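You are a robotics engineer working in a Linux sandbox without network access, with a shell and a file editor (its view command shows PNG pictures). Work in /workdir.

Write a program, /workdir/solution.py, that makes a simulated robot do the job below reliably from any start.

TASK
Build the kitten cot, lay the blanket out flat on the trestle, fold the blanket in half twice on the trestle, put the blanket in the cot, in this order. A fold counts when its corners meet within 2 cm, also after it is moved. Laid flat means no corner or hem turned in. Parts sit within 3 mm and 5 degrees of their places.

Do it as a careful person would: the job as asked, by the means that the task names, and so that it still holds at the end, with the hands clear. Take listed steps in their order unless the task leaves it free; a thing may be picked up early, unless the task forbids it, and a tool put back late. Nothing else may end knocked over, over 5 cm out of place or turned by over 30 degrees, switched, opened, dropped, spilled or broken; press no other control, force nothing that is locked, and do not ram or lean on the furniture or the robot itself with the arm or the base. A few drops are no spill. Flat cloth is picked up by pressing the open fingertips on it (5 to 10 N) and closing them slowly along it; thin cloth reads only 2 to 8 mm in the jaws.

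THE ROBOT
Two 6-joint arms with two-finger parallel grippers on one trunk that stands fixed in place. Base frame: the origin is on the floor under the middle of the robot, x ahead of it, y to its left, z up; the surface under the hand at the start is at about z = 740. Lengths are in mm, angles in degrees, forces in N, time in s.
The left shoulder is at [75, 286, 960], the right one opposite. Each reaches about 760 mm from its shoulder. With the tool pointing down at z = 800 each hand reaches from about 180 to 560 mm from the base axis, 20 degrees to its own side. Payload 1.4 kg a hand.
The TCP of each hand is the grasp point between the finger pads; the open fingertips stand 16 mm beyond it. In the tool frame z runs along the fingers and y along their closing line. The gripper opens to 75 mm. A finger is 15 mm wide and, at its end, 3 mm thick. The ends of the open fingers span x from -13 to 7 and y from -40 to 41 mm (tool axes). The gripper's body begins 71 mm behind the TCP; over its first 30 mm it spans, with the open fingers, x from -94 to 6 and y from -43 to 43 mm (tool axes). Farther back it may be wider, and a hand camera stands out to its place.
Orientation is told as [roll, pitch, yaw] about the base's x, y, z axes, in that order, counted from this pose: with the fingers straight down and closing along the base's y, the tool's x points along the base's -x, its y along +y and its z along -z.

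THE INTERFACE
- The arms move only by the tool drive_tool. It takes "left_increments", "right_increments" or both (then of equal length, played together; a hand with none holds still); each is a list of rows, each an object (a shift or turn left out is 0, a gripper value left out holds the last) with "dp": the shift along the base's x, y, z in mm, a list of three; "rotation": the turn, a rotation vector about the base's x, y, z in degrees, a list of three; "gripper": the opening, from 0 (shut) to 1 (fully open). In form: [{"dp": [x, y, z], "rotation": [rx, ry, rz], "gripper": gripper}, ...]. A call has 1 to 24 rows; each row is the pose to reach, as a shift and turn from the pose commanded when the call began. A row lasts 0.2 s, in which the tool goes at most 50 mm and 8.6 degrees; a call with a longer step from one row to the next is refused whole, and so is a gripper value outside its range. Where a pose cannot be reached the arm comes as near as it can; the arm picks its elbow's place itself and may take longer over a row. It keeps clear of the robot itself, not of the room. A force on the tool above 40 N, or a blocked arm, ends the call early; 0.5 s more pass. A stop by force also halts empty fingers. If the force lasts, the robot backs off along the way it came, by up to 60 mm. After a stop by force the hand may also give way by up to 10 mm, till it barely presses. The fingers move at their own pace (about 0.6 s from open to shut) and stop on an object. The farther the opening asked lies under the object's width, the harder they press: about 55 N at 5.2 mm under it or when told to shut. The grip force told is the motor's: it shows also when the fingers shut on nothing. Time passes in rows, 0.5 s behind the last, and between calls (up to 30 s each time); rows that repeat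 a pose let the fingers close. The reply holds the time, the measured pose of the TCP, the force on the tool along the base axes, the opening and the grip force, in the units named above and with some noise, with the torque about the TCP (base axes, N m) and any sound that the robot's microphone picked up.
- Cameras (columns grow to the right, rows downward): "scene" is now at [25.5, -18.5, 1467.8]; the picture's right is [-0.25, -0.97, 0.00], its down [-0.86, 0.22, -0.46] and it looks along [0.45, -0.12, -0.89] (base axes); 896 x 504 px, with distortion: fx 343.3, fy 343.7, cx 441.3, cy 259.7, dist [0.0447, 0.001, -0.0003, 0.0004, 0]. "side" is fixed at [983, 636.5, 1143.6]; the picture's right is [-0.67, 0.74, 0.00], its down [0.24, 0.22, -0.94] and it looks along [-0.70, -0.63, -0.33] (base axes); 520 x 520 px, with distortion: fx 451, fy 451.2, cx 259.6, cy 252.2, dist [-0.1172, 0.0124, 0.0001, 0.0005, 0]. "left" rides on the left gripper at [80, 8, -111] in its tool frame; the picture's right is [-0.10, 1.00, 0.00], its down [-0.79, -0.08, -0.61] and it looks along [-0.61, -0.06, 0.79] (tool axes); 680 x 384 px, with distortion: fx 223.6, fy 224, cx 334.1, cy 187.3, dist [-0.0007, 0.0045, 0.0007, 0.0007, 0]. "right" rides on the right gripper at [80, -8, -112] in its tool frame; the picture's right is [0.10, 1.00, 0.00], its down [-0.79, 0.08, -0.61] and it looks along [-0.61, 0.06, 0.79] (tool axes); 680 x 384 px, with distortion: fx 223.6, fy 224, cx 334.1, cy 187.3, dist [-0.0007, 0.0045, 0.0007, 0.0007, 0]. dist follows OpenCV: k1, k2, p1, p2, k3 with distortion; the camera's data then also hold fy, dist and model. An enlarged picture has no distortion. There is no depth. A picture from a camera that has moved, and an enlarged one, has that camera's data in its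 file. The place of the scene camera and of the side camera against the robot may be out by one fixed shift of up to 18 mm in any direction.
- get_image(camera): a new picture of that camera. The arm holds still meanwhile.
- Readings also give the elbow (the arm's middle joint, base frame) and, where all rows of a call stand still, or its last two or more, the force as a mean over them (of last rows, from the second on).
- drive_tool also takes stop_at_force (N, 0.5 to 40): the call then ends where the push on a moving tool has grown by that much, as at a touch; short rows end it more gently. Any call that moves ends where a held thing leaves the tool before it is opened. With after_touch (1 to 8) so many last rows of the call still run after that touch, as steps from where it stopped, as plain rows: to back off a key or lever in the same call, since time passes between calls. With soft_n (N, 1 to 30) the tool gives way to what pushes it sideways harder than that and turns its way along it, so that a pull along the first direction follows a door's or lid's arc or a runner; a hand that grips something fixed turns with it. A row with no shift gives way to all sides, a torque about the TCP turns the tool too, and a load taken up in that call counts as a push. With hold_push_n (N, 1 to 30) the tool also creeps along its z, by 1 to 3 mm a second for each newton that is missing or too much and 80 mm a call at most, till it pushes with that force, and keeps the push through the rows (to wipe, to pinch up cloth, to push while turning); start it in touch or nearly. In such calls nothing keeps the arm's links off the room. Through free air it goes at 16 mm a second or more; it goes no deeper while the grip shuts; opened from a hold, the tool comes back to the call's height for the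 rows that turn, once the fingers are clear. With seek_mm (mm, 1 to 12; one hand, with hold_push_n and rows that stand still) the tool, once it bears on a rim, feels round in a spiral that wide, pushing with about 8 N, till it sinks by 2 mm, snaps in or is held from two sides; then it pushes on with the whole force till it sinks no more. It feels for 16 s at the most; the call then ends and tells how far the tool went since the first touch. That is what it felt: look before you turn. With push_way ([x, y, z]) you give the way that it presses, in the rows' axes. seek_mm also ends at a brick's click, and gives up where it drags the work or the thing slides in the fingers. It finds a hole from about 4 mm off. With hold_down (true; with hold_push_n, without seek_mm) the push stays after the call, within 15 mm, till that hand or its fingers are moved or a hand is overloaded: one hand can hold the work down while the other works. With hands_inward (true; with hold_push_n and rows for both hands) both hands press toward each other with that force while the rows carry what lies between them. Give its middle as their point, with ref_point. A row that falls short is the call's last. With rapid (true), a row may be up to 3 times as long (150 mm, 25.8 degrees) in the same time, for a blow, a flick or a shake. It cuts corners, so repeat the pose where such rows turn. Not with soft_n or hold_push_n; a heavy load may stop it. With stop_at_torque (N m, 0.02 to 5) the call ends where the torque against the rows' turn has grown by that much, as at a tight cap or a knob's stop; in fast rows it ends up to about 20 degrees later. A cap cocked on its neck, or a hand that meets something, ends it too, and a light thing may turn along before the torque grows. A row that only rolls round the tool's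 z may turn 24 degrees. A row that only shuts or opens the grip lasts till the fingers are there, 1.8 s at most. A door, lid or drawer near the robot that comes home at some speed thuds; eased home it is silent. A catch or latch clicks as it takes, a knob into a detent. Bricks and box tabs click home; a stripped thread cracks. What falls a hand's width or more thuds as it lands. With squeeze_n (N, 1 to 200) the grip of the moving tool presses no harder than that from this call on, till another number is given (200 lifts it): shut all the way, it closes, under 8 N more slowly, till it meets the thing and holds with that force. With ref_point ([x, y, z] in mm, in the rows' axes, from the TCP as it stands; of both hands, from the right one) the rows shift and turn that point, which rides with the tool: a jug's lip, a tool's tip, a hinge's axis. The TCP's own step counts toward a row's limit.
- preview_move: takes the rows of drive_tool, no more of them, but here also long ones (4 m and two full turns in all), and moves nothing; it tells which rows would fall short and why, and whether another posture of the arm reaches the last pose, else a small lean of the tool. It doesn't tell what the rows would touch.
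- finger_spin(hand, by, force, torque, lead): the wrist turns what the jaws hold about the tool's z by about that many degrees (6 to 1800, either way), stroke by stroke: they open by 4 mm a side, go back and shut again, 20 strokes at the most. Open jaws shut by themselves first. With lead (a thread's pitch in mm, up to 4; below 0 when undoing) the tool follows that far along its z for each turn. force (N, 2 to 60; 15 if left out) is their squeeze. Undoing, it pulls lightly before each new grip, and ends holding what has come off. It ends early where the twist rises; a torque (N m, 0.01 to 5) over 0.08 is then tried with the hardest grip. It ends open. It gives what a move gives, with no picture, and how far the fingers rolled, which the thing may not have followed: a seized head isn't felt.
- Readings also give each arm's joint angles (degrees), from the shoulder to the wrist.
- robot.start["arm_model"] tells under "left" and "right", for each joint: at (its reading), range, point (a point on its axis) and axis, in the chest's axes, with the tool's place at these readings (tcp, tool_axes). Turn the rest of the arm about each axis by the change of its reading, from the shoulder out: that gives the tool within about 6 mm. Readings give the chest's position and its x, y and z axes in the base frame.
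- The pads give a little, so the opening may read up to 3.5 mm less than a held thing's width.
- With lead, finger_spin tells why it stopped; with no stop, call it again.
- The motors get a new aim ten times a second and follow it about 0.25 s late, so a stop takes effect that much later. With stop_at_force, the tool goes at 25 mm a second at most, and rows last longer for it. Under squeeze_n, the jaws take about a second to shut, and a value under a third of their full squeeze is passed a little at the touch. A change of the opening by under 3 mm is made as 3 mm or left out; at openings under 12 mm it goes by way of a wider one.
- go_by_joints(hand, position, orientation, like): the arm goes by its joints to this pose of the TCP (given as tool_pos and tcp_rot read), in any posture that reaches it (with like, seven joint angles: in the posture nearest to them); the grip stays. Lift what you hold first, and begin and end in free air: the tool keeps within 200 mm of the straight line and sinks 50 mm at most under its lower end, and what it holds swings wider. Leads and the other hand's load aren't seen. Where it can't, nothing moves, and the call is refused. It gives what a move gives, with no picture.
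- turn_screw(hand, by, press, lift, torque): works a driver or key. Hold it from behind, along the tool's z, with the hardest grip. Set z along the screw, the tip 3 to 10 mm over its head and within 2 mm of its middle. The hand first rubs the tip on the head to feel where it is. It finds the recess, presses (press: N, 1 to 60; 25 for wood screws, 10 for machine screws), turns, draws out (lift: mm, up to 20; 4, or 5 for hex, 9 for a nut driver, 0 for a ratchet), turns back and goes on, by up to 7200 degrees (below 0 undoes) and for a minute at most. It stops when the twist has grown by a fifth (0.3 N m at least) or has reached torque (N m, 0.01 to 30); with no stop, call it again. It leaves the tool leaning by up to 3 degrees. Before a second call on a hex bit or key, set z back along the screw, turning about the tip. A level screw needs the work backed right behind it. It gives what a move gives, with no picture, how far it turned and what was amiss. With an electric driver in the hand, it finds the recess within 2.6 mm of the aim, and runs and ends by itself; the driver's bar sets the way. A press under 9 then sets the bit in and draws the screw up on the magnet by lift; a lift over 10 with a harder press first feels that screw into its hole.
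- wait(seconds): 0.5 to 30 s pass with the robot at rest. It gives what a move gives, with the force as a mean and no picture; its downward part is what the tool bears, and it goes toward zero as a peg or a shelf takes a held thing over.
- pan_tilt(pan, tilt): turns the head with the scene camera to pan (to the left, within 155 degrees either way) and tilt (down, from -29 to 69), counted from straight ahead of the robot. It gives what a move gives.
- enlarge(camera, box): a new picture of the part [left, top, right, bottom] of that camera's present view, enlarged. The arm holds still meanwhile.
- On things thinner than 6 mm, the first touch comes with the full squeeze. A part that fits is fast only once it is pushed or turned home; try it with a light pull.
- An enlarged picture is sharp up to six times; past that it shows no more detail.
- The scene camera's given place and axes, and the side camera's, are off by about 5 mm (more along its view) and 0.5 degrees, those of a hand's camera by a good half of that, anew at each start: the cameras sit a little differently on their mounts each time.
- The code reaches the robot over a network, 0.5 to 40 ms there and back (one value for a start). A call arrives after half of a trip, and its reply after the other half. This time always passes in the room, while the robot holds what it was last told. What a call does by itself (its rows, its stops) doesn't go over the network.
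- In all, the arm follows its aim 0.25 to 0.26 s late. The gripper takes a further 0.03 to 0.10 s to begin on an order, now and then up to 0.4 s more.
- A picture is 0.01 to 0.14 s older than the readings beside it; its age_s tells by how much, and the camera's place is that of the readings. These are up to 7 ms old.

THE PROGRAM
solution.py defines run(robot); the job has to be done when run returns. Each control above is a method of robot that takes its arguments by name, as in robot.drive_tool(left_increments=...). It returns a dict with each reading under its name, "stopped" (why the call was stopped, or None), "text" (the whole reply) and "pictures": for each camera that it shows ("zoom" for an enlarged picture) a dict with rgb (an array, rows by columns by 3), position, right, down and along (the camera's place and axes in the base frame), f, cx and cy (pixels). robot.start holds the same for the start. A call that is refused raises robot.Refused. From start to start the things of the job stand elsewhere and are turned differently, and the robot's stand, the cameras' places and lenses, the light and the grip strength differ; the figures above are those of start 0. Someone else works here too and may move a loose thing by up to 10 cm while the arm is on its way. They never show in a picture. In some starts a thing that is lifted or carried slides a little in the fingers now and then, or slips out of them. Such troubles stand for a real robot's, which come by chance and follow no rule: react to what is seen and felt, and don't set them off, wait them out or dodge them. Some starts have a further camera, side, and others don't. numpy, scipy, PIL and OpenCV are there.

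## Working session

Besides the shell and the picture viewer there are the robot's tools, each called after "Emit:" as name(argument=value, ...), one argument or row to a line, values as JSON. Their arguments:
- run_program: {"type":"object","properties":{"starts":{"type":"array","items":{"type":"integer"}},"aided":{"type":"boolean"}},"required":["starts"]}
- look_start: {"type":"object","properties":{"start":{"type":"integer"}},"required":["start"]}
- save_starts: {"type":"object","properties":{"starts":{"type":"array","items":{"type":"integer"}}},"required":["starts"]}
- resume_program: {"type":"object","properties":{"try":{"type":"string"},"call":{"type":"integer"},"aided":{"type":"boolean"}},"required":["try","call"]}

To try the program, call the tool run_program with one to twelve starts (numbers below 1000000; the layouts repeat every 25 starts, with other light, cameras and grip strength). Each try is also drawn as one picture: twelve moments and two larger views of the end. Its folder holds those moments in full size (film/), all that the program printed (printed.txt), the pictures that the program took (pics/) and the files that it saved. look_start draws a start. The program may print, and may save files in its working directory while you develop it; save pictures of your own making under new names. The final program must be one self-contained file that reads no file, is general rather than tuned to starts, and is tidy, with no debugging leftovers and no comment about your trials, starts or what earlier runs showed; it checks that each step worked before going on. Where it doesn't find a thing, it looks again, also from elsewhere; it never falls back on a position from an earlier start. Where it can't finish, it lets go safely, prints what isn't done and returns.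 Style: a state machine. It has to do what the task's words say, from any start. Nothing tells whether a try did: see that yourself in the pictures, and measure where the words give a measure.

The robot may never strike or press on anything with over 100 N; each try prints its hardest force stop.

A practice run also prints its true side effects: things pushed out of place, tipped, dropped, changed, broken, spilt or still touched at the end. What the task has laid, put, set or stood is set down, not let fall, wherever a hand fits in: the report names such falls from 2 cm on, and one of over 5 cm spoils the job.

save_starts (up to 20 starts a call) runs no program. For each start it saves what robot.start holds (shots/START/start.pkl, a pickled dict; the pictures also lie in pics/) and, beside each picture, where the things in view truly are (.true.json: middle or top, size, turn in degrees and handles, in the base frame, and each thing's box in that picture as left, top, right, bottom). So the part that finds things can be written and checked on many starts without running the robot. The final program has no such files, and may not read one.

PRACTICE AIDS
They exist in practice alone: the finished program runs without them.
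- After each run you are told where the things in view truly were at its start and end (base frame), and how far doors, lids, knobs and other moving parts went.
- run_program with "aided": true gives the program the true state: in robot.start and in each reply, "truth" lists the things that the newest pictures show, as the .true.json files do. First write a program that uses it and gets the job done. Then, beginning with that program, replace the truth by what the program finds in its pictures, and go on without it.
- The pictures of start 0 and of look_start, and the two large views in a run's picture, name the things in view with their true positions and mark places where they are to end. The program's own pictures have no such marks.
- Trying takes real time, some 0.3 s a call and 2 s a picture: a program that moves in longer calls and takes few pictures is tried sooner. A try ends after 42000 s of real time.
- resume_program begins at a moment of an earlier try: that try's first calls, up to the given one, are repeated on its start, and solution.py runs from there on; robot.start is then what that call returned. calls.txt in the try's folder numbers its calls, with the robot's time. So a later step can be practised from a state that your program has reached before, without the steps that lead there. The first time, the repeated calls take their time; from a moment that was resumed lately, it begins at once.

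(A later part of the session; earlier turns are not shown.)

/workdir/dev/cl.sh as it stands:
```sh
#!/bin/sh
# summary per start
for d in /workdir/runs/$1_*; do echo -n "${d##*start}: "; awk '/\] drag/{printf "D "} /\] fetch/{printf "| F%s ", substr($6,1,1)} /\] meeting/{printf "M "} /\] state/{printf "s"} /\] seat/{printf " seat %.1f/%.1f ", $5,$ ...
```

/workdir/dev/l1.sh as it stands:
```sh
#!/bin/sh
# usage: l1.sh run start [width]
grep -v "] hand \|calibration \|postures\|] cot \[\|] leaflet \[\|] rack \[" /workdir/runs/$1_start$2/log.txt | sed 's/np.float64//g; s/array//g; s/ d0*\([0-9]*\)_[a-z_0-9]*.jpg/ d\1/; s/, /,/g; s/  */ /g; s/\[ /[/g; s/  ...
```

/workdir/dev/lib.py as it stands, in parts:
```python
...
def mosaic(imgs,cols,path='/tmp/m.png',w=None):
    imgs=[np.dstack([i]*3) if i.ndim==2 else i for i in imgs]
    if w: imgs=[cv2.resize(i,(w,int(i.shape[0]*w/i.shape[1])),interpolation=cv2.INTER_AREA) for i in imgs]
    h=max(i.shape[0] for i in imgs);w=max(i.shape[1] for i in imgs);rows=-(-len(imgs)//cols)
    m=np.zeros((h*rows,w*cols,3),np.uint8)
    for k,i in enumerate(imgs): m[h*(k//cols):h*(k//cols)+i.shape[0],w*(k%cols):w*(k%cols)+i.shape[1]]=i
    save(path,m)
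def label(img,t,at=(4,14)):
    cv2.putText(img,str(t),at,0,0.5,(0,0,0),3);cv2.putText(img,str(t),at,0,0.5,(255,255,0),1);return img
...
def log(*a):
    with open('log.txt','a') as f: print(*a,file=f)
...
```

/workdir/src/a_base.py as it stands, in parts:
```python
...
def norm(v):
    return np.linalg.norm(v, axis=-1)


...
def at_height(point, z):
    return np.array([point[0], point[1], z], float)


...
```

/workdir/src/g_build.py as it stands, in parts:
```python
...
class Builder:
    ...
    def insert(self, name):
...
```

Emit:
run_program(
  starts=[0,1,2,4,7,10,11,12,13,16,19,21],
  aided=true,
)

```text
start 0: the program ran to its end; ended at 260 s after 125 calls; force stops 0; side effects: kb blanket is still touched; picture: runs/018_start0/film.png
truly, at the start (base frame, mm): headboard middle [354.0, 291.0, 820.0], turned 15.0 degrees; footboard middle [367.0, 243.0, 781.0], turned 15.0 degrees; blanket middle [349.0, -56.0, 763.0], its own corners [[323.0, 18.0, 747.0], [434.0, 46.0, 752.0], [327.0, -59.0, 794.0], [191.0, -143.0, 743.0]], 22% lying open; trestle top [530.0, 0.0, 740.0], turned -90.0 degrees; cot top [385.0, -420.0, 768.0], turned -90.0 degrees; board rack middle [361.0, 267.0, 753.0], turned 15.0 degrees; kitten cot middle [385.0, -420.0, 782.0], turned -90.0 degrees
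truly, at the end (base frame, mm): headboard middle [354.0, 291.0, 820.0], turned 15.0 degrees; footboard middle [367.0, 243.0, 781.0], turned 15.0 degrees; blanket middle [403.0, -80.0, 746.0], its own corners [[212.0, 179.0, 747.0], [608.0, 165.0, 743.0], [517.0, -322.0, 799.0], [211.0, -329.0, 751.0]], 92% lying open; trestle top [530.0, 0.0, 740.0], turned -90.0 degrees; cot top [379.0, -528.0, 768.0], turned -88.0 degrees; cot leaflet middle [740.0, 116.0, 873.0], turned -100.0 degrees; board rack middle [361.0, 267.0, 753.0], turned 15.0 degrees; kitten cot middle [379.0, -528.0, 782.0], turned -88.0 degrees

start 1: the program ran to its end; ended at 223 s after 112 calls; force stops 0; side effects: kb blanket is still touched; picture: runs/018_start1/film.png
truly, at the start (base frame, mm): headboard middle [470.0, 336.0, 820.0], turned 25.0 degrees; footboard middle [492.0, 290.0, 781.0], turned 25.0 degrees; blanket middle [458.0, -65.0, 763.0], its own corners [[430.0, 16.0, 743.0], [577.0, 16.0, 752.0], [407.0, -172.0, 749.0], [282.0, -104.0, 743.0]], 25% lying open; trestle top [580.0, -50.0, 740.0], turned -90.0 degrees; cot top [435.0, -470.0, 768.0], turned -90.0 degrees; board rack middle [481.0, 313.0, 753.0], turned 25.0 degrees; kitten cot middle [435.0, -470.0, 782.0], turned -90.0 degrees
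truly, at the end (base frame, mm): headboard middle [470.0, 336.0, 820.0], turned 25.0 degrees; footboard middle [492.0, 290.0, 781.0], turned 25.0 degrees; blanket middle [440.0, -65.0, 748.0], its own corners [[645.0, 27.0, 743.0], [249.0, 21.0, 743.0], [242.0, -16.0, 743.0], [632.0, -18.0, 743.0]], 45% lying open; trestle top [580.0, -50.0, 740.0], turned -90.0 degrees; cot top [441.0, -517.0, 768.0], turned -91.0 degrees; cot leaflet middle [759.0, -4.0, 873.0], turned -89.0 degrees; board rack middle [481.0, 313.0, 753.0], turned 25.0 degrees; kitten cot middle [441.0, -517.0, 782.0], turned -91.0 degrees

start 2: the program ran to its end; ended at 444 s after 190 calls; force stops 0; side effects: none; picture: runs/018_start2/film.png
truly, at the start (base frame, mm): headboard middle [417.0, 280.0, 820.0], turned 17.0 degrees; footboard middle [431.0, 232.0, 781.0], turned 17.0 degrees; blanket middle [506.0, -104.0, 765.0], its own corners [[486.0, -22.0, 744.0], [596.0, -6.0, 753.0], [450.0, -110.0, 793.0], [344.0, -177.0, 743.0]], 21% lying open; trestle top [630.0, -100.0, 740.0], turned -90.0 degrees; cot top [485.0, -520.0, 768.0], turned -90.0 degrees; board rack middle [424.0, 256.0, 753.0], turned 17.0 degrees
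truly, at the end (base frame, mm): headboard middle [417.0, 280.0, 820.0], turned 17.0 degrees; footboard middle [431.0, 232.0, 781.0], turned 17.0 degrees; blanket middle [467.0, -107.0, 748.0], its own corners [[251.0, -16.0, 743.0], [640.0, 9.0, 743.0], [686.0, -16.0, 743.0], [291.0, -64.0, 743.0]], 48% lying open; trestle top [630.0, -100.0, 740.0], turned -90.0 degrees; cot top [486.0, -582.0, 768.0], turned -90.0 degrees; board rack middle [424.0, 256.0, 753.0], turned 17.0 degrees; kitten cot middle [486.0, -582.0, 782.0], turned -90.0 degrees; cot leaflet middle [838.0, 120.0, 873.0], turned -78.0 degrees

start 4: the program ran to its end; ended at 286 s after 146 calls; force stops 0; side effects: none; picture: runs/018_start4/film.png
truly, at the start (base frame, mm): headboard middle [493.0, 247.0, 820.0], turned -26.0 degrees; footboard middle [471.0, 202.0, 781.0], turned -26.0 degrees; blanket middle [419.0, -7.0, 761.0], its own corners [[394.0, 79.0, 743.0], [541.0, 69.0, 753.0], [489.0, -196.0, 743.0], [244.0, -32.0, 743.0]], 30% lying open; trestle top [580.0, -50.0, 740.0], turned -90.0 degrees; cot top [435.0, -470.0, 768.0], turned -90.0 degrees; board rack middle [482.0, 224.0, 753.0], turned -26.0 degrees; kitten cot middle [435.0, -470.0, 782.0], turned -90.0 degrees
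truly, at the end (base frame, mm): headboard middle [493.0, 247.0, 820.0], turned -26.0 degrees; footboard middle [471.0, 202.0, 781.0], turned -26.0 degrees; blanket middle [381.0, -238.0, 760.0], its own corners [[436.0, 0.0, 743.0], [432.0, -132.0, 759.0], [313.0, -274.0, 815.0], [396.0, -358.0, 743.0]], 25% lying open; trestle top [580.0, -50.0, 740.0], turned -90.0 degrees; cot top [442.0, -563.0, 768.0], turned -92.0 degrees; board rack middle [482.0, 224.0, 753.0], turned -26.0 degrees; kitten cot middle [442.0, -563.0, 782.0], turned -92.0 degrees; cot leaflet middle [778.0, 75.0, 873.0], turned -101.0 degrees

start 7: the program ran to its end; ended at 351 s after 162 calls; force stops 0; side effects: kb blanket is still touched; picture: runs/018_start7/film.png
truly, at the start (base frame, mm): headboard middle [397.0, 224.0, 820.0], turned -14.0 degrees; footboard middle [384.0, 175.0, 781.0], turned -14.0 degrees; blanket middle [460.0, -151.0, 763.0], its own corners [[419.0, -65.0, 760.0], [515.0, -27.0, 756.0], [447.0, -177.0, 804.0], [308.0, -254.0, 743.0]], 24% lying open; trestle top [580.0, -150.0, 740.0], turned -90.0 degrees; cot top [435.0, -570.0, 768.0], turned -90.0 degrees; board rack middle [391.0, 199.0, 753.0], turned -14.0 degrees; kitten cot middle [435.0, -570.0, 782.0], turned -90.0 degrees
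truly, at the end (base frame, mm): headboard middle [397.0, 224.0, 820.0], turned -14.0 degrees; footboard middle [384.0, 175.0, 781.0], turned -14.0 degrees; blanket middle [436.0, -167.0, 744.0], its own corners [[242.0, -418.0, 743.0], [636.0, -399.0, 743.0], [629.0, 74.0, 743.0], [231.0, 71.0, 743.0]], 94% lying open; trestle top [580.0, -150.0, 740.0], turned -90.0 degrees; cot top [436.0, -629.0, 768.0], turned -91.0 degrees; cot leaflet middle [810.0, -32.0, 873.0], turned -90.0 degrees; board rack middle [391.0, 199.0, 753.0], turned -14.0 degrees

start 10: the program ran to its end; ended at 307 s after 149 calls; force stops 0; side effects: none; picture: runs/018_start10/film.png
truly, at the start (base frame, mm): headboard middle [463.0, 463.0, 820.0], turned -6.0 degrees; footboard middle [457.0, 413.0, 781.0], turned -6.0 degrees; blanket middle [383.0, -77.0, 764.0], its own corners [[328.0, -23.0, 744.0], [468.0, 27.0, 755.0], [359.0, -96.0, 789.0], [228.0, -168.0, 743.0]], 23% lying open; trestle top [530.0, 0.0, 740.0], turned -90.0 degrees; cot top [385.0, -420.0, 768.0], turned -90.0 degrees; board rack middle [460.0, 438.0, 753.0], turned -6.0 degrees; kitten cot middle [385.0, -420.0, 782.0], turned -90.0 degrees
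truly, at the end (base frame, mm): headboard middle [463.0, 463.0, 820.0], turned -6.0 degrees; footboard middle [457.0, 413.0, 781.0], turned -6.0 degrees; blanket middle [426.0, -50.0, 756.0], its own corners [[478.0, 28.0, 743.0], [514.0, 37.0, 743.0], [535.0, 64.0, 743.0], [445.0, 54.0, 743.0]], 26% lying open; trestle top [530.0, 0.0, 740.0], turned -90.0 degrees; cot top [381.0, -512.0, 768.0], turned -91.0 degrees; kitten cot middle [381.0, -512.0, 782.0], turned -91.0 degrees; board rack middle [460.0, 438.0, 753.0], turned -6.0 degrees; cot leaflet middle [717.0, 134.0, 873.0], turned -75.0 degrees

start 11: the program ran to its end; ended at 400 s after 179 calls; force stops 0; side effects: none; picture: runs/018_start11/film.png
truly, at the start (base frame, mm): headboard middle [535.0, 256.0, 820.0], turned 7.0 degrees; footboard middle [541.0, 207.0, 781.0], turned 7.0 degrees; blanket middle [450.0, -88.0, 767.0], its own corners [[430.0, -6.0, 743.0], [568.0, -9.0, 749.0], [424.0, -54.0, 805.0], [267.0, -115.0, 743.0]], 20% lying open; trestle top [630.0, -100.0, 740.0], turned -90.0 degrees; cot top [485.0, -520.0, 768.0], turned -90.0 degrees; board rack middle [538.0, 232.0, 753.0], turned 7.0 degrees
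truly, at the end (base frame, mm): headboard middle [535.0, 256.0, 820.0], turned 7.0 degrees; footboard middle [541.0, 207.0, 781.0], turned 7.0 degrees; blanket middle [463.0, -175.0, 743.0], its own corners [[650.0, -428.0, 743.0], [257.0, -423.0, 753.0], [271.0, 79.0, 743.0], [664.0, 80.0, 743.0]], 98% lying open; trestle top [630.0, -100.0, 740.0], turned -90.0 degrees; cot top [486.0, -581.0, 768.0], turned -89.0 degrees; kitten cot middle [486.0, -581.0, 782.0], turned -89.0 degrees; board rack middle [538.0, 232.0, 753.0], turned 7.0 degrees

start 12: the program ran to its end; ended at 359 s after 151 calls; force stops 1, the hardest at 50 N; side effects: kb blanket is still touched; picture: runs/018_start12/film.png
truly, at the start (base frame, mm): headboard middle [432.0, 232.0, 820.0], turned 12.0 degrees; footboard middle [443.0, 183.0, 781.0], turned 12.0 degrees; blanket middle [467.0, -175.0, 764.0], its own corners [[423.0, -102.0, 755.0], [554.0, -69.0, 751.0], [430.0, -196.0, 776.0], [301.0, -252.0, 743.0]], 22% lying open; trestle top [630.0, -100.0, 740.0], turned -90.0 degrees; cot top [485.0, -520.0, 768.0], turned -90.0 degrees; board rack middle [437.0, 207.0, 753.0], turned 12.0 degrees; kitten cot middle [485.0, -520.0, 782.0], turned -90.0 degrees
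truly, at the end (base frame, mm): headboard middle [432.0, 232.0, 820.0], turned 12.0 degrees; footboard middle [443.0, 183.0, 781.0], turned 12.0 degrees; blanket middle [475.0, -90.0, 749.0], its own corners [[658.0, -232.0, 743.0], [279.0, -196.0, 752.0], [275.0, 54.0, 743.0], [670.0, 56.0, 743.0]], 54% lying open; trestle top [630.0, -100.0, 740.0], turned -90.0 degrees; cot top [482.0, -614.0, 768.0], turned -91.0 degrees; cot leaflet middle [805.0, 35.0, 873.0], turned -85.0 degrees; board rack middle [437.0, 207.0, 753.0], turned 12.0 degrees

start 13: the program ran to its end; ended at 219 s after 108 calls; force stops 0; side effects: none; picture: runs/018_start13/film.png
truly, at the start (base frame, mm): headboard middle [379.0, 435.0, 820.0], turned 20.0 degrees; footboard middle [396.0, 388.0, 781.0], turned 20.0 degrees; blanket middle [426.0, 14.0, 764.0], its own corners [[366.0, 67.0, 743.0], [500.0, 126.0, 754.0], [414.0, -8.0, 799.0], [269.0, -83.0, 743.0]], 23% lying open; trestle top [580.0, 50.0, 740.0], turned -90.0 degrees; cot top [435.0, -370.0, 768.0], turned -90.0 degrees; board rack middle [387.0, 411.0, 753.0], turned 20.0 degrees; kitten cot middle [435.0, -370.0, 782.0], turned -90.0 degrees
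truly, at the end (base frame, mm): headboard middle [379.0, 435.0, 820.0], turned 20.0 degrees; footboard middle [396.0, 388.0, 781.0], turned 20.0 degrees; blanket middle [444.0, 29.0, 752.0], its own corners [[261.0, 179.0, 744.0], [583.0, 149.0, 743.0], [587.0, -73.0, 743.0], [274.0, -112.0, 758.0]], 49% lying open; trestle top [580.0, 50.0, 740.0], turned -90.0 degrees; cot top [433.0, -460.0, 768.0], turned -90.0 degrees; cot leaflet middle [755.0, 17.0, 873.0], turned -80.0 degrees; board rack middle [387.0, 411.0, 753.0], turned 20.0 degrees

start 16: the program ran to its end; ended at 446 s after 198 calls; force stops 0; side effects: none; picture: runs/018_start16/film.png
truly, at the start (base frame, mm): headboard middle [420.0, 360.0, 820.0], turned -15.0 degrees; footboard middle [408.0, 312.0, 781.0], turned -15.0 degrees; blanket middle [416.0, 75.0, 765.0], its own corners [[394.0, 155.0, 743.0], [506.0, 173.0, 753.0], [376.0, 68.0, 774.0], [251.0, 5.0, 743.0]], 22% lying open; trestle top [580.0, 50.0, 740.0], turned -90.0 degrees; cot top [435.0, -370.0, 768.0], turned -90.0 degrees; board rack middle [414.0, 336.0, 753.0], turned -15.0 degrees; kitten cot middle [435.0, -370.0, 782.0], turned -90.0 degrees
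truly, at the end (base frame, mm): headboard middle [420.0, 360.0, 820.0], turned -15.0 degrees; footboard middle [408.0, 312.0, 781.0], turned -15.0 degrees; blanket middle [432.0, -14.0, 743.0], its own corners [[619.0, 234.0, 743.0], [234.0, 245.0, 751.0], [233.0, -252.0, 743.0], [626.0, -276.0, 743.0]], 97% lying open; trestle top [580.0, 50.0, 740.0], turned -90.0 degrees; cot top [429.0, -473.0, 768.0], turned -87.0 degrees; board rack middle [414.0, 336.0, 753.0], turned -15.0 degrees; kitten cot middle [429.0, -473.0, 782.0], turned -87.0 degrees

start 19: the program ran to its end; ended at 235 s after 104 calls; force stops 0; side effects: none; picture: runs/018_start19/film.png
truly, at the start (base frame, mm): headboard middle [404.0, 193.0, 820.0], turned -30.0 degrees; footboard middle [379.0, 150.0, 781.0], turned -30.0 degrees; blanket middle [399.0, -301.0, 765.0], its own corners [[341.0, -238.0, 743.0], [469.0, -193.0, 751.0], [357.0, -332.0, 790.0], [229.0, -377.0, 746.0]], 21% lying open; trestle top [580.0, -250.0, 740.0], turned -90.0 degrees; cot top [435.0, -670.0, 768.0], turned -90.0 degrees; board rack middle [392.0, 171.0, 753.0], turned -30.0 degrees
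truly, at the end (base frame, mm): headboard middle [404.0, 193.0, 820.0], turned -30.0 degrees; footboard middle [379.0, 150.0, 781.0], turned -30.0 degrees; blanket middle [349.0, -242.0, 745.0], its own corners [[196.0, 17.0, 745.0], [295.0, -55.0, 764.0], [542.0, -496.0, 770.0], [256.0, -400.0, 748.0]], 74% lying open; trestle top [580.0, -250.0, 740.0], turned -90.0 degrees; cot top [435.0, -670.0, 768.0], turned -90.0 degrees; kitten cot middle [435.0, -670.0, 782.0], turned -90.0 degrees; board rack middle [392.0, 171.0, 753.0], turned -30.0 degrees

start 21: the program ran to its end; ended at 337 s after 144 calls; force stops 0; side effects: kb blanket is still touched; picture: runs/018_start21/film.png
truly, at the start (base frame, mm): headboard middle [464.0, 150.0, 820.0], turned -9.0 degrees; footboard middle [457.0, 101.0, 781.0], turned -9.0 degrees; blanket middle [431.0, -139.0, 764.0], its own corners [[373.0, -85.0, 743.0], [509.0, -31.0, 755.0], [413.0, -155.0, 803.0], [275.0, -238.0, 743.0]], 22% lying open; trestle top [580.0, -150.0, 740.0], turned -90.0 degrees; cot top [435.0, -570.0, 768.0], turned -90.0 degrees; board rack middle [460.0, 125.0, 753.0], turned -9.0 degrees; kitten cot middle [435.0, -570.0, 782.0], turned -90.0 degrees
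truly, at the end (base frame, mm): headboard middle [464.0, 150.0, 820.0], turned -9.0 degrees; footboard middle [457.0, 101.0, 781.0], turned -9.0 degrees; blanket middle [434.0, -225.0, 745.0], its own corners [[240.0, 18.0, 743.0], [637.0, 8.0, 743.0], [628.0, -462.0, 743.0], [234.0, -466.0, 752.0]], 94% lying open; trestle top [580.0, -150.0, 740.0], turned -90.0 degrees; cot top [432.0, -661.0, 768.0], turned -91.0 degrees; cot leaflet middle [807.0, 0.0, 873.0], turned -86.0 degrees; board rack middle [460.0, 125.0, 753.0], turned -9.0 degrees
```

```bash
cd /workdir; sh dev/cl.sh 018 | cut -c1-620; grep -h " stand " runs/018_start{0,1,2}/log.txt | head -5 | sed 's/np.float64//g' | cut -c1-100; tail -qn1 runs/018_start*/log.txt | cut -c1-30 | tr '\n' ' '
```

```text
0: D b24 P b24 P b25 P <TROUBLE the fingers got no hold of the blanket [(spread,265),(take_by_the_tail,205),(take,195),(grab,185)]> b26 P b46 P T572 <TROUBLE a pose was out of reach [(spread,266),(lay_out,225),(lay,148),(move,153),(play,115),(_send,138)]> b35 P b52 P T653 LAY b27 P T494 LAY b76 b102 FLAT True b102 STATE [384 514 397 517] [] P P <EXC Stopped(stopped in row 5 (left hand): the held thing left the tool; ) [(run,18),(gfold,20),(move,153),(play,115),(_send,138)]> 
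1: D b26 P b69 P T642 LAY b39 P T510 LAY b68 b101 P T501 LAY b77 b102 FLAT True b102 STATE [391 514 396 514] [] P LAY b48 FOLD1 [399 241 410 232] [(2, 1, [-3, -33, 0]), (3, 0, [-5, -39, 0])] P P P <EXC Trouble(miss) [(run,20),(gfold,14)]> 
10: D b25 P b25 P b70 P T458 LAY b35 P T293 LAY b44 P T651 LAY b46 P b50 P T474 LAY b79 b98 P T505 LAY b80 b101 FLAT True b101 STATE [380 516 395 509] [] P LAY b52 FOLD1 [394 251 417 253] [(2, 1, [20, 42, 2]), (3, 0, [14, 42, 0])] P LAY b26 FOLD2 [195 254 210 258] [(1, 0, [36, 9, 0]), (2, 0, [57, 36, 0]), (2, 1, [21, 27, 0]), (3, 0, [-33, 26, 0]), (3, 1, [-69, 17, 0]), (3, 2, [-90, -10, 0])] 
11: D b22 P b22 P b63 P T589 LAY b43 P b48 P T469 LAY b65 <TROUBLE the blanket is out of reach [(spread,266),(lay_out,238),(take,195),(grab,182),(pinch,93),(plan,80)]> b79 P b79 P T633 LAY b51 P b56 P T662 LAY <TROUBLE the blanket is not in sight [(spread,266),(lay_out,229),(look,72),(find_blanket,371),(__init__,54)]> b21 P b74 P T649 LAY b41 P b47 P T490 LAY b78 b102 FLAT True b102 STATE [391 513 392 516] [] <EXC Trouble(the blanket is out of reach) [(run,18),(gfold,13),(pinch,93),(plan,80)]> 
12: D b25 P b25 P b76 P T569 LAY b47 P b56 P b56 P <TROUBLE stopped in row 1 (left hand): the held thing left the tool;  [(spread,266),(lay_out,223),(stretch,127),(carry,112),(move,153),(play,115),(_send,138)]> b54 P T638 LAY b37 P b46 P T510 LAY b67 b96 P b98 P T487 LAY b82 b102 FLAT True b102 STATE [397 511 385 513] [] P <EXC Stopped(stopped in row 20 (left hand): the force on the tool passed its limit at 50 N  (forearm on the other arm); ) [(run,18),(hfold,36),(lay,148),(move,153),(play,1> 
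13: D b26 P b64 P T573 LAY b41 P T508 LAY b64 b82 P T504 LAY b77 b95 FLAT True b95 STATE [365 515 360 511] [] P LAY b32 FOLD1 [343 253 317 307] [] P P P <EXC Trouble(miss) [(run,20),(hfold,33)]> 
16: D b24 P b77 P T614 LAY b38 P b48 P T480 LAY b60 P T614 LAY b49 P b55 P T493 LAY b37 P <TROUBLE no long edge of the blanket was found [(spread,266),(lay_out,240)]> b43 P b42 P b44 P T639 LAY b38 P T497 LAY b26 P T659 LAY b40 P T482 LAY b80 b100 FLAT True b100 STATE [397 512 380 508] [] <EXC Trouble(the blanket is out of reach) [(run,18),(gfold,13),(pinch,93),(plan,80)]> 
19: b24 P b76 P T648 LAY b43 P b49 P T510 LAY b75 b99 P b99 P T481 LAY b60 b95 P b95 P b95 P <TROUBLE the fingers got no hold of the blanket [(spread,263),(take,195),(grab,185)]> b75 FLAT False b75 STATE [361 533 233 508] [] 
2: D b24 P b72 P b73 P T589 LAY b46 P T537 LAY b66 P T635 LAY b48 P T499 LAY b30 P b41 P <TROUBLE no long edge of the blanket was found [(spread,266),(lay_out,240)]> b36 P b51 P T662 LAY b45 P b48 P T492 LAY b72 b102 FLAT True b102 STATE [395 511 388 515] [] P P LAY b50 FOLD1 [401 250 441 224] [(2, 1, [46, -25, 0]), (3, 0, [40, -48, 0])] <EXC Stopped(a pose was out of reach) [(run,20),(hfold,32),(pinch,98),(move,153),(play,115),(_send,138)]> 
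21: D b25 P b61 P T525 LAY b48 P <TROUBLE stopped in row 10 (right hand): the held thing left the tool;  [(spread,266),(lay_out,223),(stretch,127),(carry,112),(move,153),(play,115),(_send,138)]> b54 P b80 P T648 LAY b32 P T485 LAY b63 b89 P b90 P T474 LAY b65 b102 FLAT True b102 STATE [394 512 389 516] [] P P P <EXC Trouble(miss) [(run,18),(hfold,33)]> 
4: D b31 P b68 P b68 P T645 LAY b42 P T523 LAY b26 P b23 P b19 P <TROUBLE the fingers got no hold of the blanket [(spread,266),(lay_out,238),(take,195),(grab,185)]> b19 P b28 P b34 P b34 <TROUBLE a pose was out of reach [(spread,265),(take_by_the_tail,210),(take,195),(grab,182),(pinch,101),(stay,157),(move,153),(play,115),(_send,138)]> b27 P b37 P <TROUBLE stopped in row 6 (left hand): the held thing left the tool;  [(spread,266),(lay_out,223),(stretch,127),(carry,112),(move,153),(play,115),(_send,138)]> b25 FLAT False b25 STATE [233 415 238 147] [] 
7: D b27 P b27 P b26 P b50 P T568 LAY b42 P b52 P T444 LAY b73 b95 P b97 P T454 LAY b68 b94 P b79 P T600 LAY b46 P T465 LAY b71 b102 FLAT True b102 STATE [388 513 402 508] [] P P P <EXC Trouble(miss) [(run,18),(hfold,33)]> 
[14 t=22.4 r=34] stand left True ((0.4123105625617719), (0.09999999999999626)) 
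[25 t=47.5 r=158] stand left True ((0.0), (0.10000000000000246)) 
[26 t=48.2 r=162] stand right True ((0.9273618495495698), (0.14142134726243102)) 
[63 t=135.5 r=637] stand left True ((3.1032241298366205), (0.499999999999998)) 
[64 t=136.2 r=644] stand right True ((3.546829570193635), (0.981077987691455)) 
EXC Stopped('stopped in row 5  EXC Trouble('miss') [('run', 2 checkpoint 149 EXC Trouble('the blanket is ou EXC Stopped('stopped in row 20 EXC Trouble('miss') [('run', 2 EXC Trouble('the blanket is ou STATE [361 533 233 508] [] EXC Stopped('a pose was out of EXC Trouble('miss') [('run', 1 STATE [233 415 238 147] [] EXC Trouble('miss') [('run', 1 
```

```bash
cd /workdir && cat > dev/pstat.py <<'E'
import sys,re,glob,collections,numpy as np
rows=collections.defaultdict(list)
for f in sorted(glob.glob(f'/workdir/runs/{sys.argv[1]}_*/log.txt')):
    prev=None
    for l in open(f):
        l=l.replace('np.float64','').replace('array','')
        if '] pressed' in l: prev=eval(l.split('pressed ')[1])
        if l.startswith('STATE'): break
        if '] pinched' in l:
            m=re.search(r'pinched (\[.*?\]) (\[\(.*?\)\]) (CORNER.*) d0',l); p=eval(m[1]); H=eval(m[2]); C=[eval(x) for x in m[3].split('CORNER')[1:]]
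            for h,c,pr in zip(H,C,prev): rows[(p[0],p[3],p[2])].append((h[1],c[0],pr[0][2],h[2]))
for k in sorted(rows):
    print(k,' '.join(('X' if g<.8 else f'{g:.0f}')+(f'({c[0]},{c[1]},{c[2]})' if np.linalg.norm(c)<60 and g>=.8 else f'[{z:.0f}]' if g<.8 else '-') for g,c,z,e in rows[k]))
E
python3 dev/pstat.py 018; python3 - <<'E'
import sys; sys.path.insert(0,'/workdir/dev')
from lib import *
ims=[]
for s in (0,1,2,7,10,12,13,21):
    L=open(f'/workdir/runs/018_start{s}/log.txt').read().split('\n')
    for i,l in enumerate(L):
        if l.startswith('FOLD') or (l.startswith('STATE') and s in(0,1,10,13,21,7,2)): ims.append(label(cv2.resize(np.array(Image.open(f'/workdir/runs/018_start{s}/'+L[i-1].split()[-1])),(480,300),interpolation=cv2.INTER_AREA),f'{s} {l[:5]}'))
mosaic(ims,4)
E
```

```text
(22, 0, 6) X[2] X[0] 2(-5,0,-3) 3(4,-1,-1) X[-2] X[-1] 2(1,0,3) X[3] X[34] X[21] 2(6,11,0) X[4] 3(0,-3,-3)
(22, 0, 9) X[4] X[0] 2(-8,13,0) X[-0] X[0] X[2] X[-2] 2(1,-4,8) 3(-4,-3,0) X[24] 2(-10,2,4) X[-5]
(22, 1.0, 6) 3(6,-4,-1) 2(-2,16,4) 4(-45,-12,-34) X[4] 4(-3,-15,-13) 2(-7,1,-6) 3(0,0,4) X[4] X[3] X[-2] X[-4]
(22, 1.0, 9) X[-5] X[-1] X[-1] 3(-9,-2,-21) X[2] X[6] 2(5,0,0)
(32, 0, 6) 2(5,10,16) X[0] 2(-3,2,-4) 4(11,-9,-3) 2(-1,-4,16) 6(2,-7,12) 3(-7,10,-3) 2(-8,9,8)
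(32, 0, 9) 4- 4(16,44,-33) 3(6,-1,-3) 5(-14,-20,-21) 3(40,28,-31) 3(-23,-9,4) 2(7,9,5) 5(-8,3,2) 6(0,-18,0) 2(-23,0,-35) 4(-6,2,-2) 20- 5(-8,-10,-6)
(32, 1.0, 6) 3(6,3,7) 5(-9,11,0) 2(-4,0,5) X[2] 2(3,3,0) 4(3,-9,-7) 4- 2(-9,-6,-15) X[-1] 3- X[-5]
(32, 1.0, 9) 2(-3,0,4) 2(-3,-2,1) 4(22,-50,-14) X[-0] 8(-12,15,10) X[0] X[-3] 3(-15,31,-13) 5(-9,3,-5) 3(-3,4,5) 3(19,4,-31) 2(-21,11,5) 2(-1,3,0)
(44, 0, 6) 13- 6(5,4,11) X[1] 2(3,-15,0) 3(6,-8,16) 3(-1,6,1) 5(-3,-15,6)
(44, 0, 9) 3(5,-12,23) 2(-3,0,10) 7- 3(-5,10,2) 2(1,-3,20) 7- 3- 3(-6,-10,0) 3(1,4,18) 4(-25,3,0) 5(44,-10,-35) X[40] X[105]
(44, 1.0, 6) 3(-2,-3,-2) 4(5,7,8) 4(-14,2,-4) 6(4,11,2) 2(-2,9,-2) 4(-5,1,14) 4(-4,12,-3) 4(-8,17,-14) 3(-7,13,2) 3(1,0,15)
(44, 1.0, 9) 6(12,38,-5) 7- 4(19,9,-33) 3(-6,4,0) 6(-9,-16,8) 2(3,5,-16) 4(0,2,5)
```

View /tmp/m.png

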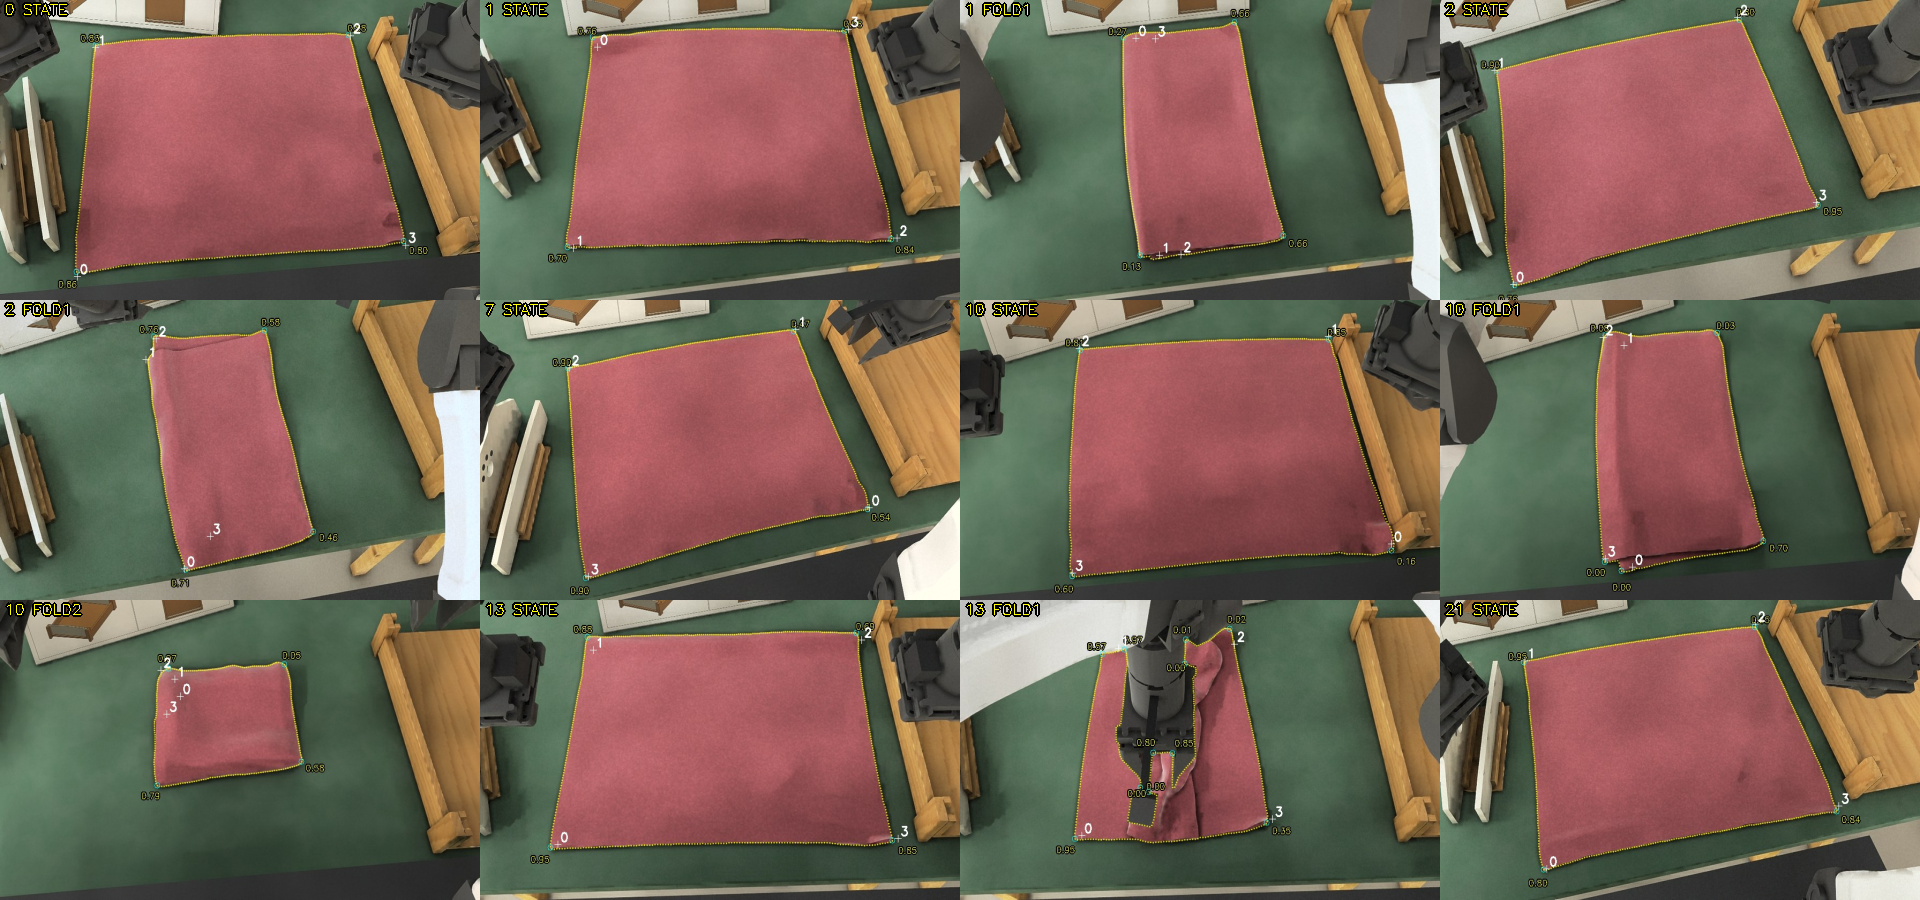

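```bash
cd /workdir && python3 - <<'E'
import sys; sys.path.insert(0,'/workdir/dev')
from lib import *
ims=[]
for f in sorted(glob.glob('/workdir/runs/018_*/log.txt')):
    L=[l.replace('np.float64','').replace('array','') for l in open(f) if re.search(r'\] (laid|blanket|pinched|taut)',l)]
    for i,l in enumerate(L[:-2]):
        if '] pinched' in l: p=eval(re.search(r'pinched (\[.*?\])',l)[1])
        if '] laid' in l and 'taut' in L[i-1] and 'blanket' in L[i+1] and '] blanket' in L[i+2] and float(L[i+2].split()[4])>.8:
            tips=np.array(eval(re.search(r'laid (.*) TRUE',l)[1])); g=lambda l:np.array(eval(re.search(r'TRUE (\[\[.*\]\])',l)[1])); A,B=g(l),g(L[i+2])
            out=[]
            for t,s in zip(tips,(1,-1)):
                k=np.argmin(norm(A-t)); out+=[int(t[2]-740),((A[k]-t)*(-1,s,1)).tolist(),((B[k]-at_height(t,740))*(-1,s,1)).astype(int).tolist()]
            print(f.split('start')[1][:2],L[i+2].split()[4],'d',p[0],'wipe',p[4],L[i-1].split()[5],out)
            if len(ims)<6: ims.append(np.array(Image.open(os.path.dirname(f)+'/'+l.split()[-1]))[:260])
mosaic(ims,2,w=900)
E
sh dev/l1.sh 018 0 250 | awk '/STATE/{f=1} f';sh dev/l1.sh 018 1 250 | awk '/FOLD1/{f=1} f'
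```

```text
0/ 1.02 d 44 wipe 0 494.24 [9, [-2, 5, -1], [53, 19, 7], 9, [1, 2, 6], [38, 4, 11]]
1/ 1.01 d 22 wipe 0 510.60 [16, [-3, -7, 3], [81, -28, 8], 11, [-12, 9, 7], [41, 37, 19]]
1/ 1.02 d 32 wipe 25 501.31 [13, [-2, -10, 5], [26, -4, 10], 11, [-7, 13, -1], [60, 25, 12]]
10 0.98 d 44 wipe 25 474.24 [15, [-6, -2, 9], [65, -30, 3], 14, [-6, -8, 8], [53, 26, 7]]
10 1.01 d 32 wipe 25 505.65 [12, [-6, 1, 3], [53, -39, 4], 9, [-8, -1, -1], [47, 40, 23]]
11 1.02 d 44 wipe 25 490.04 [17, [-9, -2, 4], [51, -31, 3], 12, [-9, -9, -2], [65, 58, 13]]
12 0.96 d 32 wipe 25 510.62 [14, [-62, -44, -4], [-40, -12, 10], 18, [-12, -3, 17], [76, -27, 3]]
12 1.02 d 44 wipe 25 487.92 [15, [-9, -7, -6], [26, 10, 3], 10, [-8, 4, -3], [6, 12, 12]]
13 0.82 d 44 wipe 0 508.46 [13, [-87, -20, -3], [-90, -23, 10], 9, [-4, 6, 3], [-27, 10, 41]]
13 0.95 d 32 wipe 0 504.59 [9, [-8, -7, 6], [10, -3, 4], 12, [-4, 4, -5], [26, 16, 18]]
16 1.00 d 44 wipe 25 482.97 [15, [-9, 1, -3], [45, 28, 11], 10, [-3, -16, 11], [35, -9, 3]]
19 0.99 d 32 wipe 0 510.54 [13, [-4, -7, 3], [74, -27, 8], 9, [-9, 1, 4], [10, 27, 7]]
19 0.95 d 44 wipe 25 481.82 [17, [0, -20, -10], [65, -12, 5], 11, [-22, 12, 3], [7, -38, 9]]
2/ 1.02 d 32 wipe 0 492.07 [16, [-13, -15, 0], [68, 43, 3], 7, [-7, 0, 7], [11, -15, 8]]
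21 0.89 d 44 wipe 0 485.88 [15, [-7, -6, 6], [19, -3, 10], 13, [-6, 1, -7], [4, 27, 10]]
21 1.02 d 44 wipe 0 474.47 [20, [-5, -16, 14], [44, 24, 3], 9, [-26, 18, -2], [35, 15, 12]]
7/ 0.95 d 44 wipe 0 444.03 [19, [-3, -10, 6], [57, 6, 20], 11, [-9, 2, 1], [57, -13, 12]]
7/ 0.94 d 44 wipe 0 454.91 [17, [0, -29, -15], [36, 19, 3], 12, [-5, -7, -8], [47, -1, 10]]
7/ 1.02 d 32 wipe 0 465.38 [19, [-1, -11, 19], [61, 19, 3], 12, [-6, 0, -2], [40, 18, 3]]
STATE [384 514 397 517] []
115 244s pressed [(([-2.6, 0.4,-2.2]),([0.2, 0.2,-1.])),(([-2.1,-0.7,-4.]),([0.3,-0.1,-0.9]))] 
118 248s pinched [30,16,8,1.0,10,12] [('r',2.2,([-3, 0,39])),('l',0.3,([-1, 1,36]))] CORNER [[3,8,3]] CORNER [[-17,-3,-33]] d22
120 252s pressed [(([-2.3,-1.2,-4.4]),([0.3,-0.1,-0.9]))] 
122 256s pinched [30,16,8,1.0,10,12] [('l',2.7,([0, 3,36]))] CORNER [[0,-3,0]] d23
 # 123 drive_tool 258.9 ['stopped in row 5 (left hand): the held thing left the tool; the commanded pose is now the measured one']
124 259s stand left True ((0.3316624790355297),(0.0)) 
125 260s stand right True ((0.4123105625617495),(0.29515395741395917)) 
EXC Stopped('stopped in row 5 (left hand): the held thing left the tool; the commanded pose is now the measured one') [('run',18),('gfold',20),('move',153),('play',115),('_send',138)]
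FOLD1 [399 241 410 232] [(2,1,[-3,-33,0]),(3,0,[-5,-39,0])]
checkpoint 94
96 195s pressed [(([-0.8, 1. ,-1.7]),([0.4, 0.3,-0.9])),(([1. ,-0.4, 1.8]),([0.5,-0.3,-0.8]))] 
 # 97 drive_tool 200.1 ['stopped in row 18 (left hand): the held thing left the tool; the commanded pose is now the measured one']
98 200s stand left True ((0.6708203932499496),(0.20458328364942419)) 
99 201s stand right True ((0.1732050807569107),(0.10000000000000868)) 
101 201s pinched [30,16,8,1.0,10,12] [('r',5.4,([-3, 0,34])),('l',0.0,([-1, 2,33]))] CORNER [[90,-110,-31]] CORNER [[3,22,-30],[36,45,-30]] d20
103 207s pressed [(([0.1,-2.9,-2.1]),([0.4, 0.3,-0.9])),(([1.4,-1.4, 0.5]),([0.5,-0.3,-0.8]))] 
 # 104 drive_tool 211.7 ['stopped in row 18 (left hand): the held thing left the tool; the commanded pose is now the measured one']
105 212s stand left True ((0.4242640687119128),(0.0900196790965396)) 
106 213s stand right True ((0.2236067977500044),(0.0)) 
108 213s pinched [30,16,8,1.0,10,12] [('r',4.8,([-1,-1,34])),('l',0.0,([-2, 3,32]))] CORNER [[88,-110,-31]] CORNER [[0,29,-29]] d21
110 218s pressed [(([-1.2,-1.7, 1.]),([0.5,-0.3,-0.8]))] 
112 223s pinched [30,16,8,1.0,10,12] [('l',0.0,([-1, 4,33]))] CORNER [[-2,31,-30]] d22
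EXC Trouble('miss') [('run',20),('gfold',14)]
```

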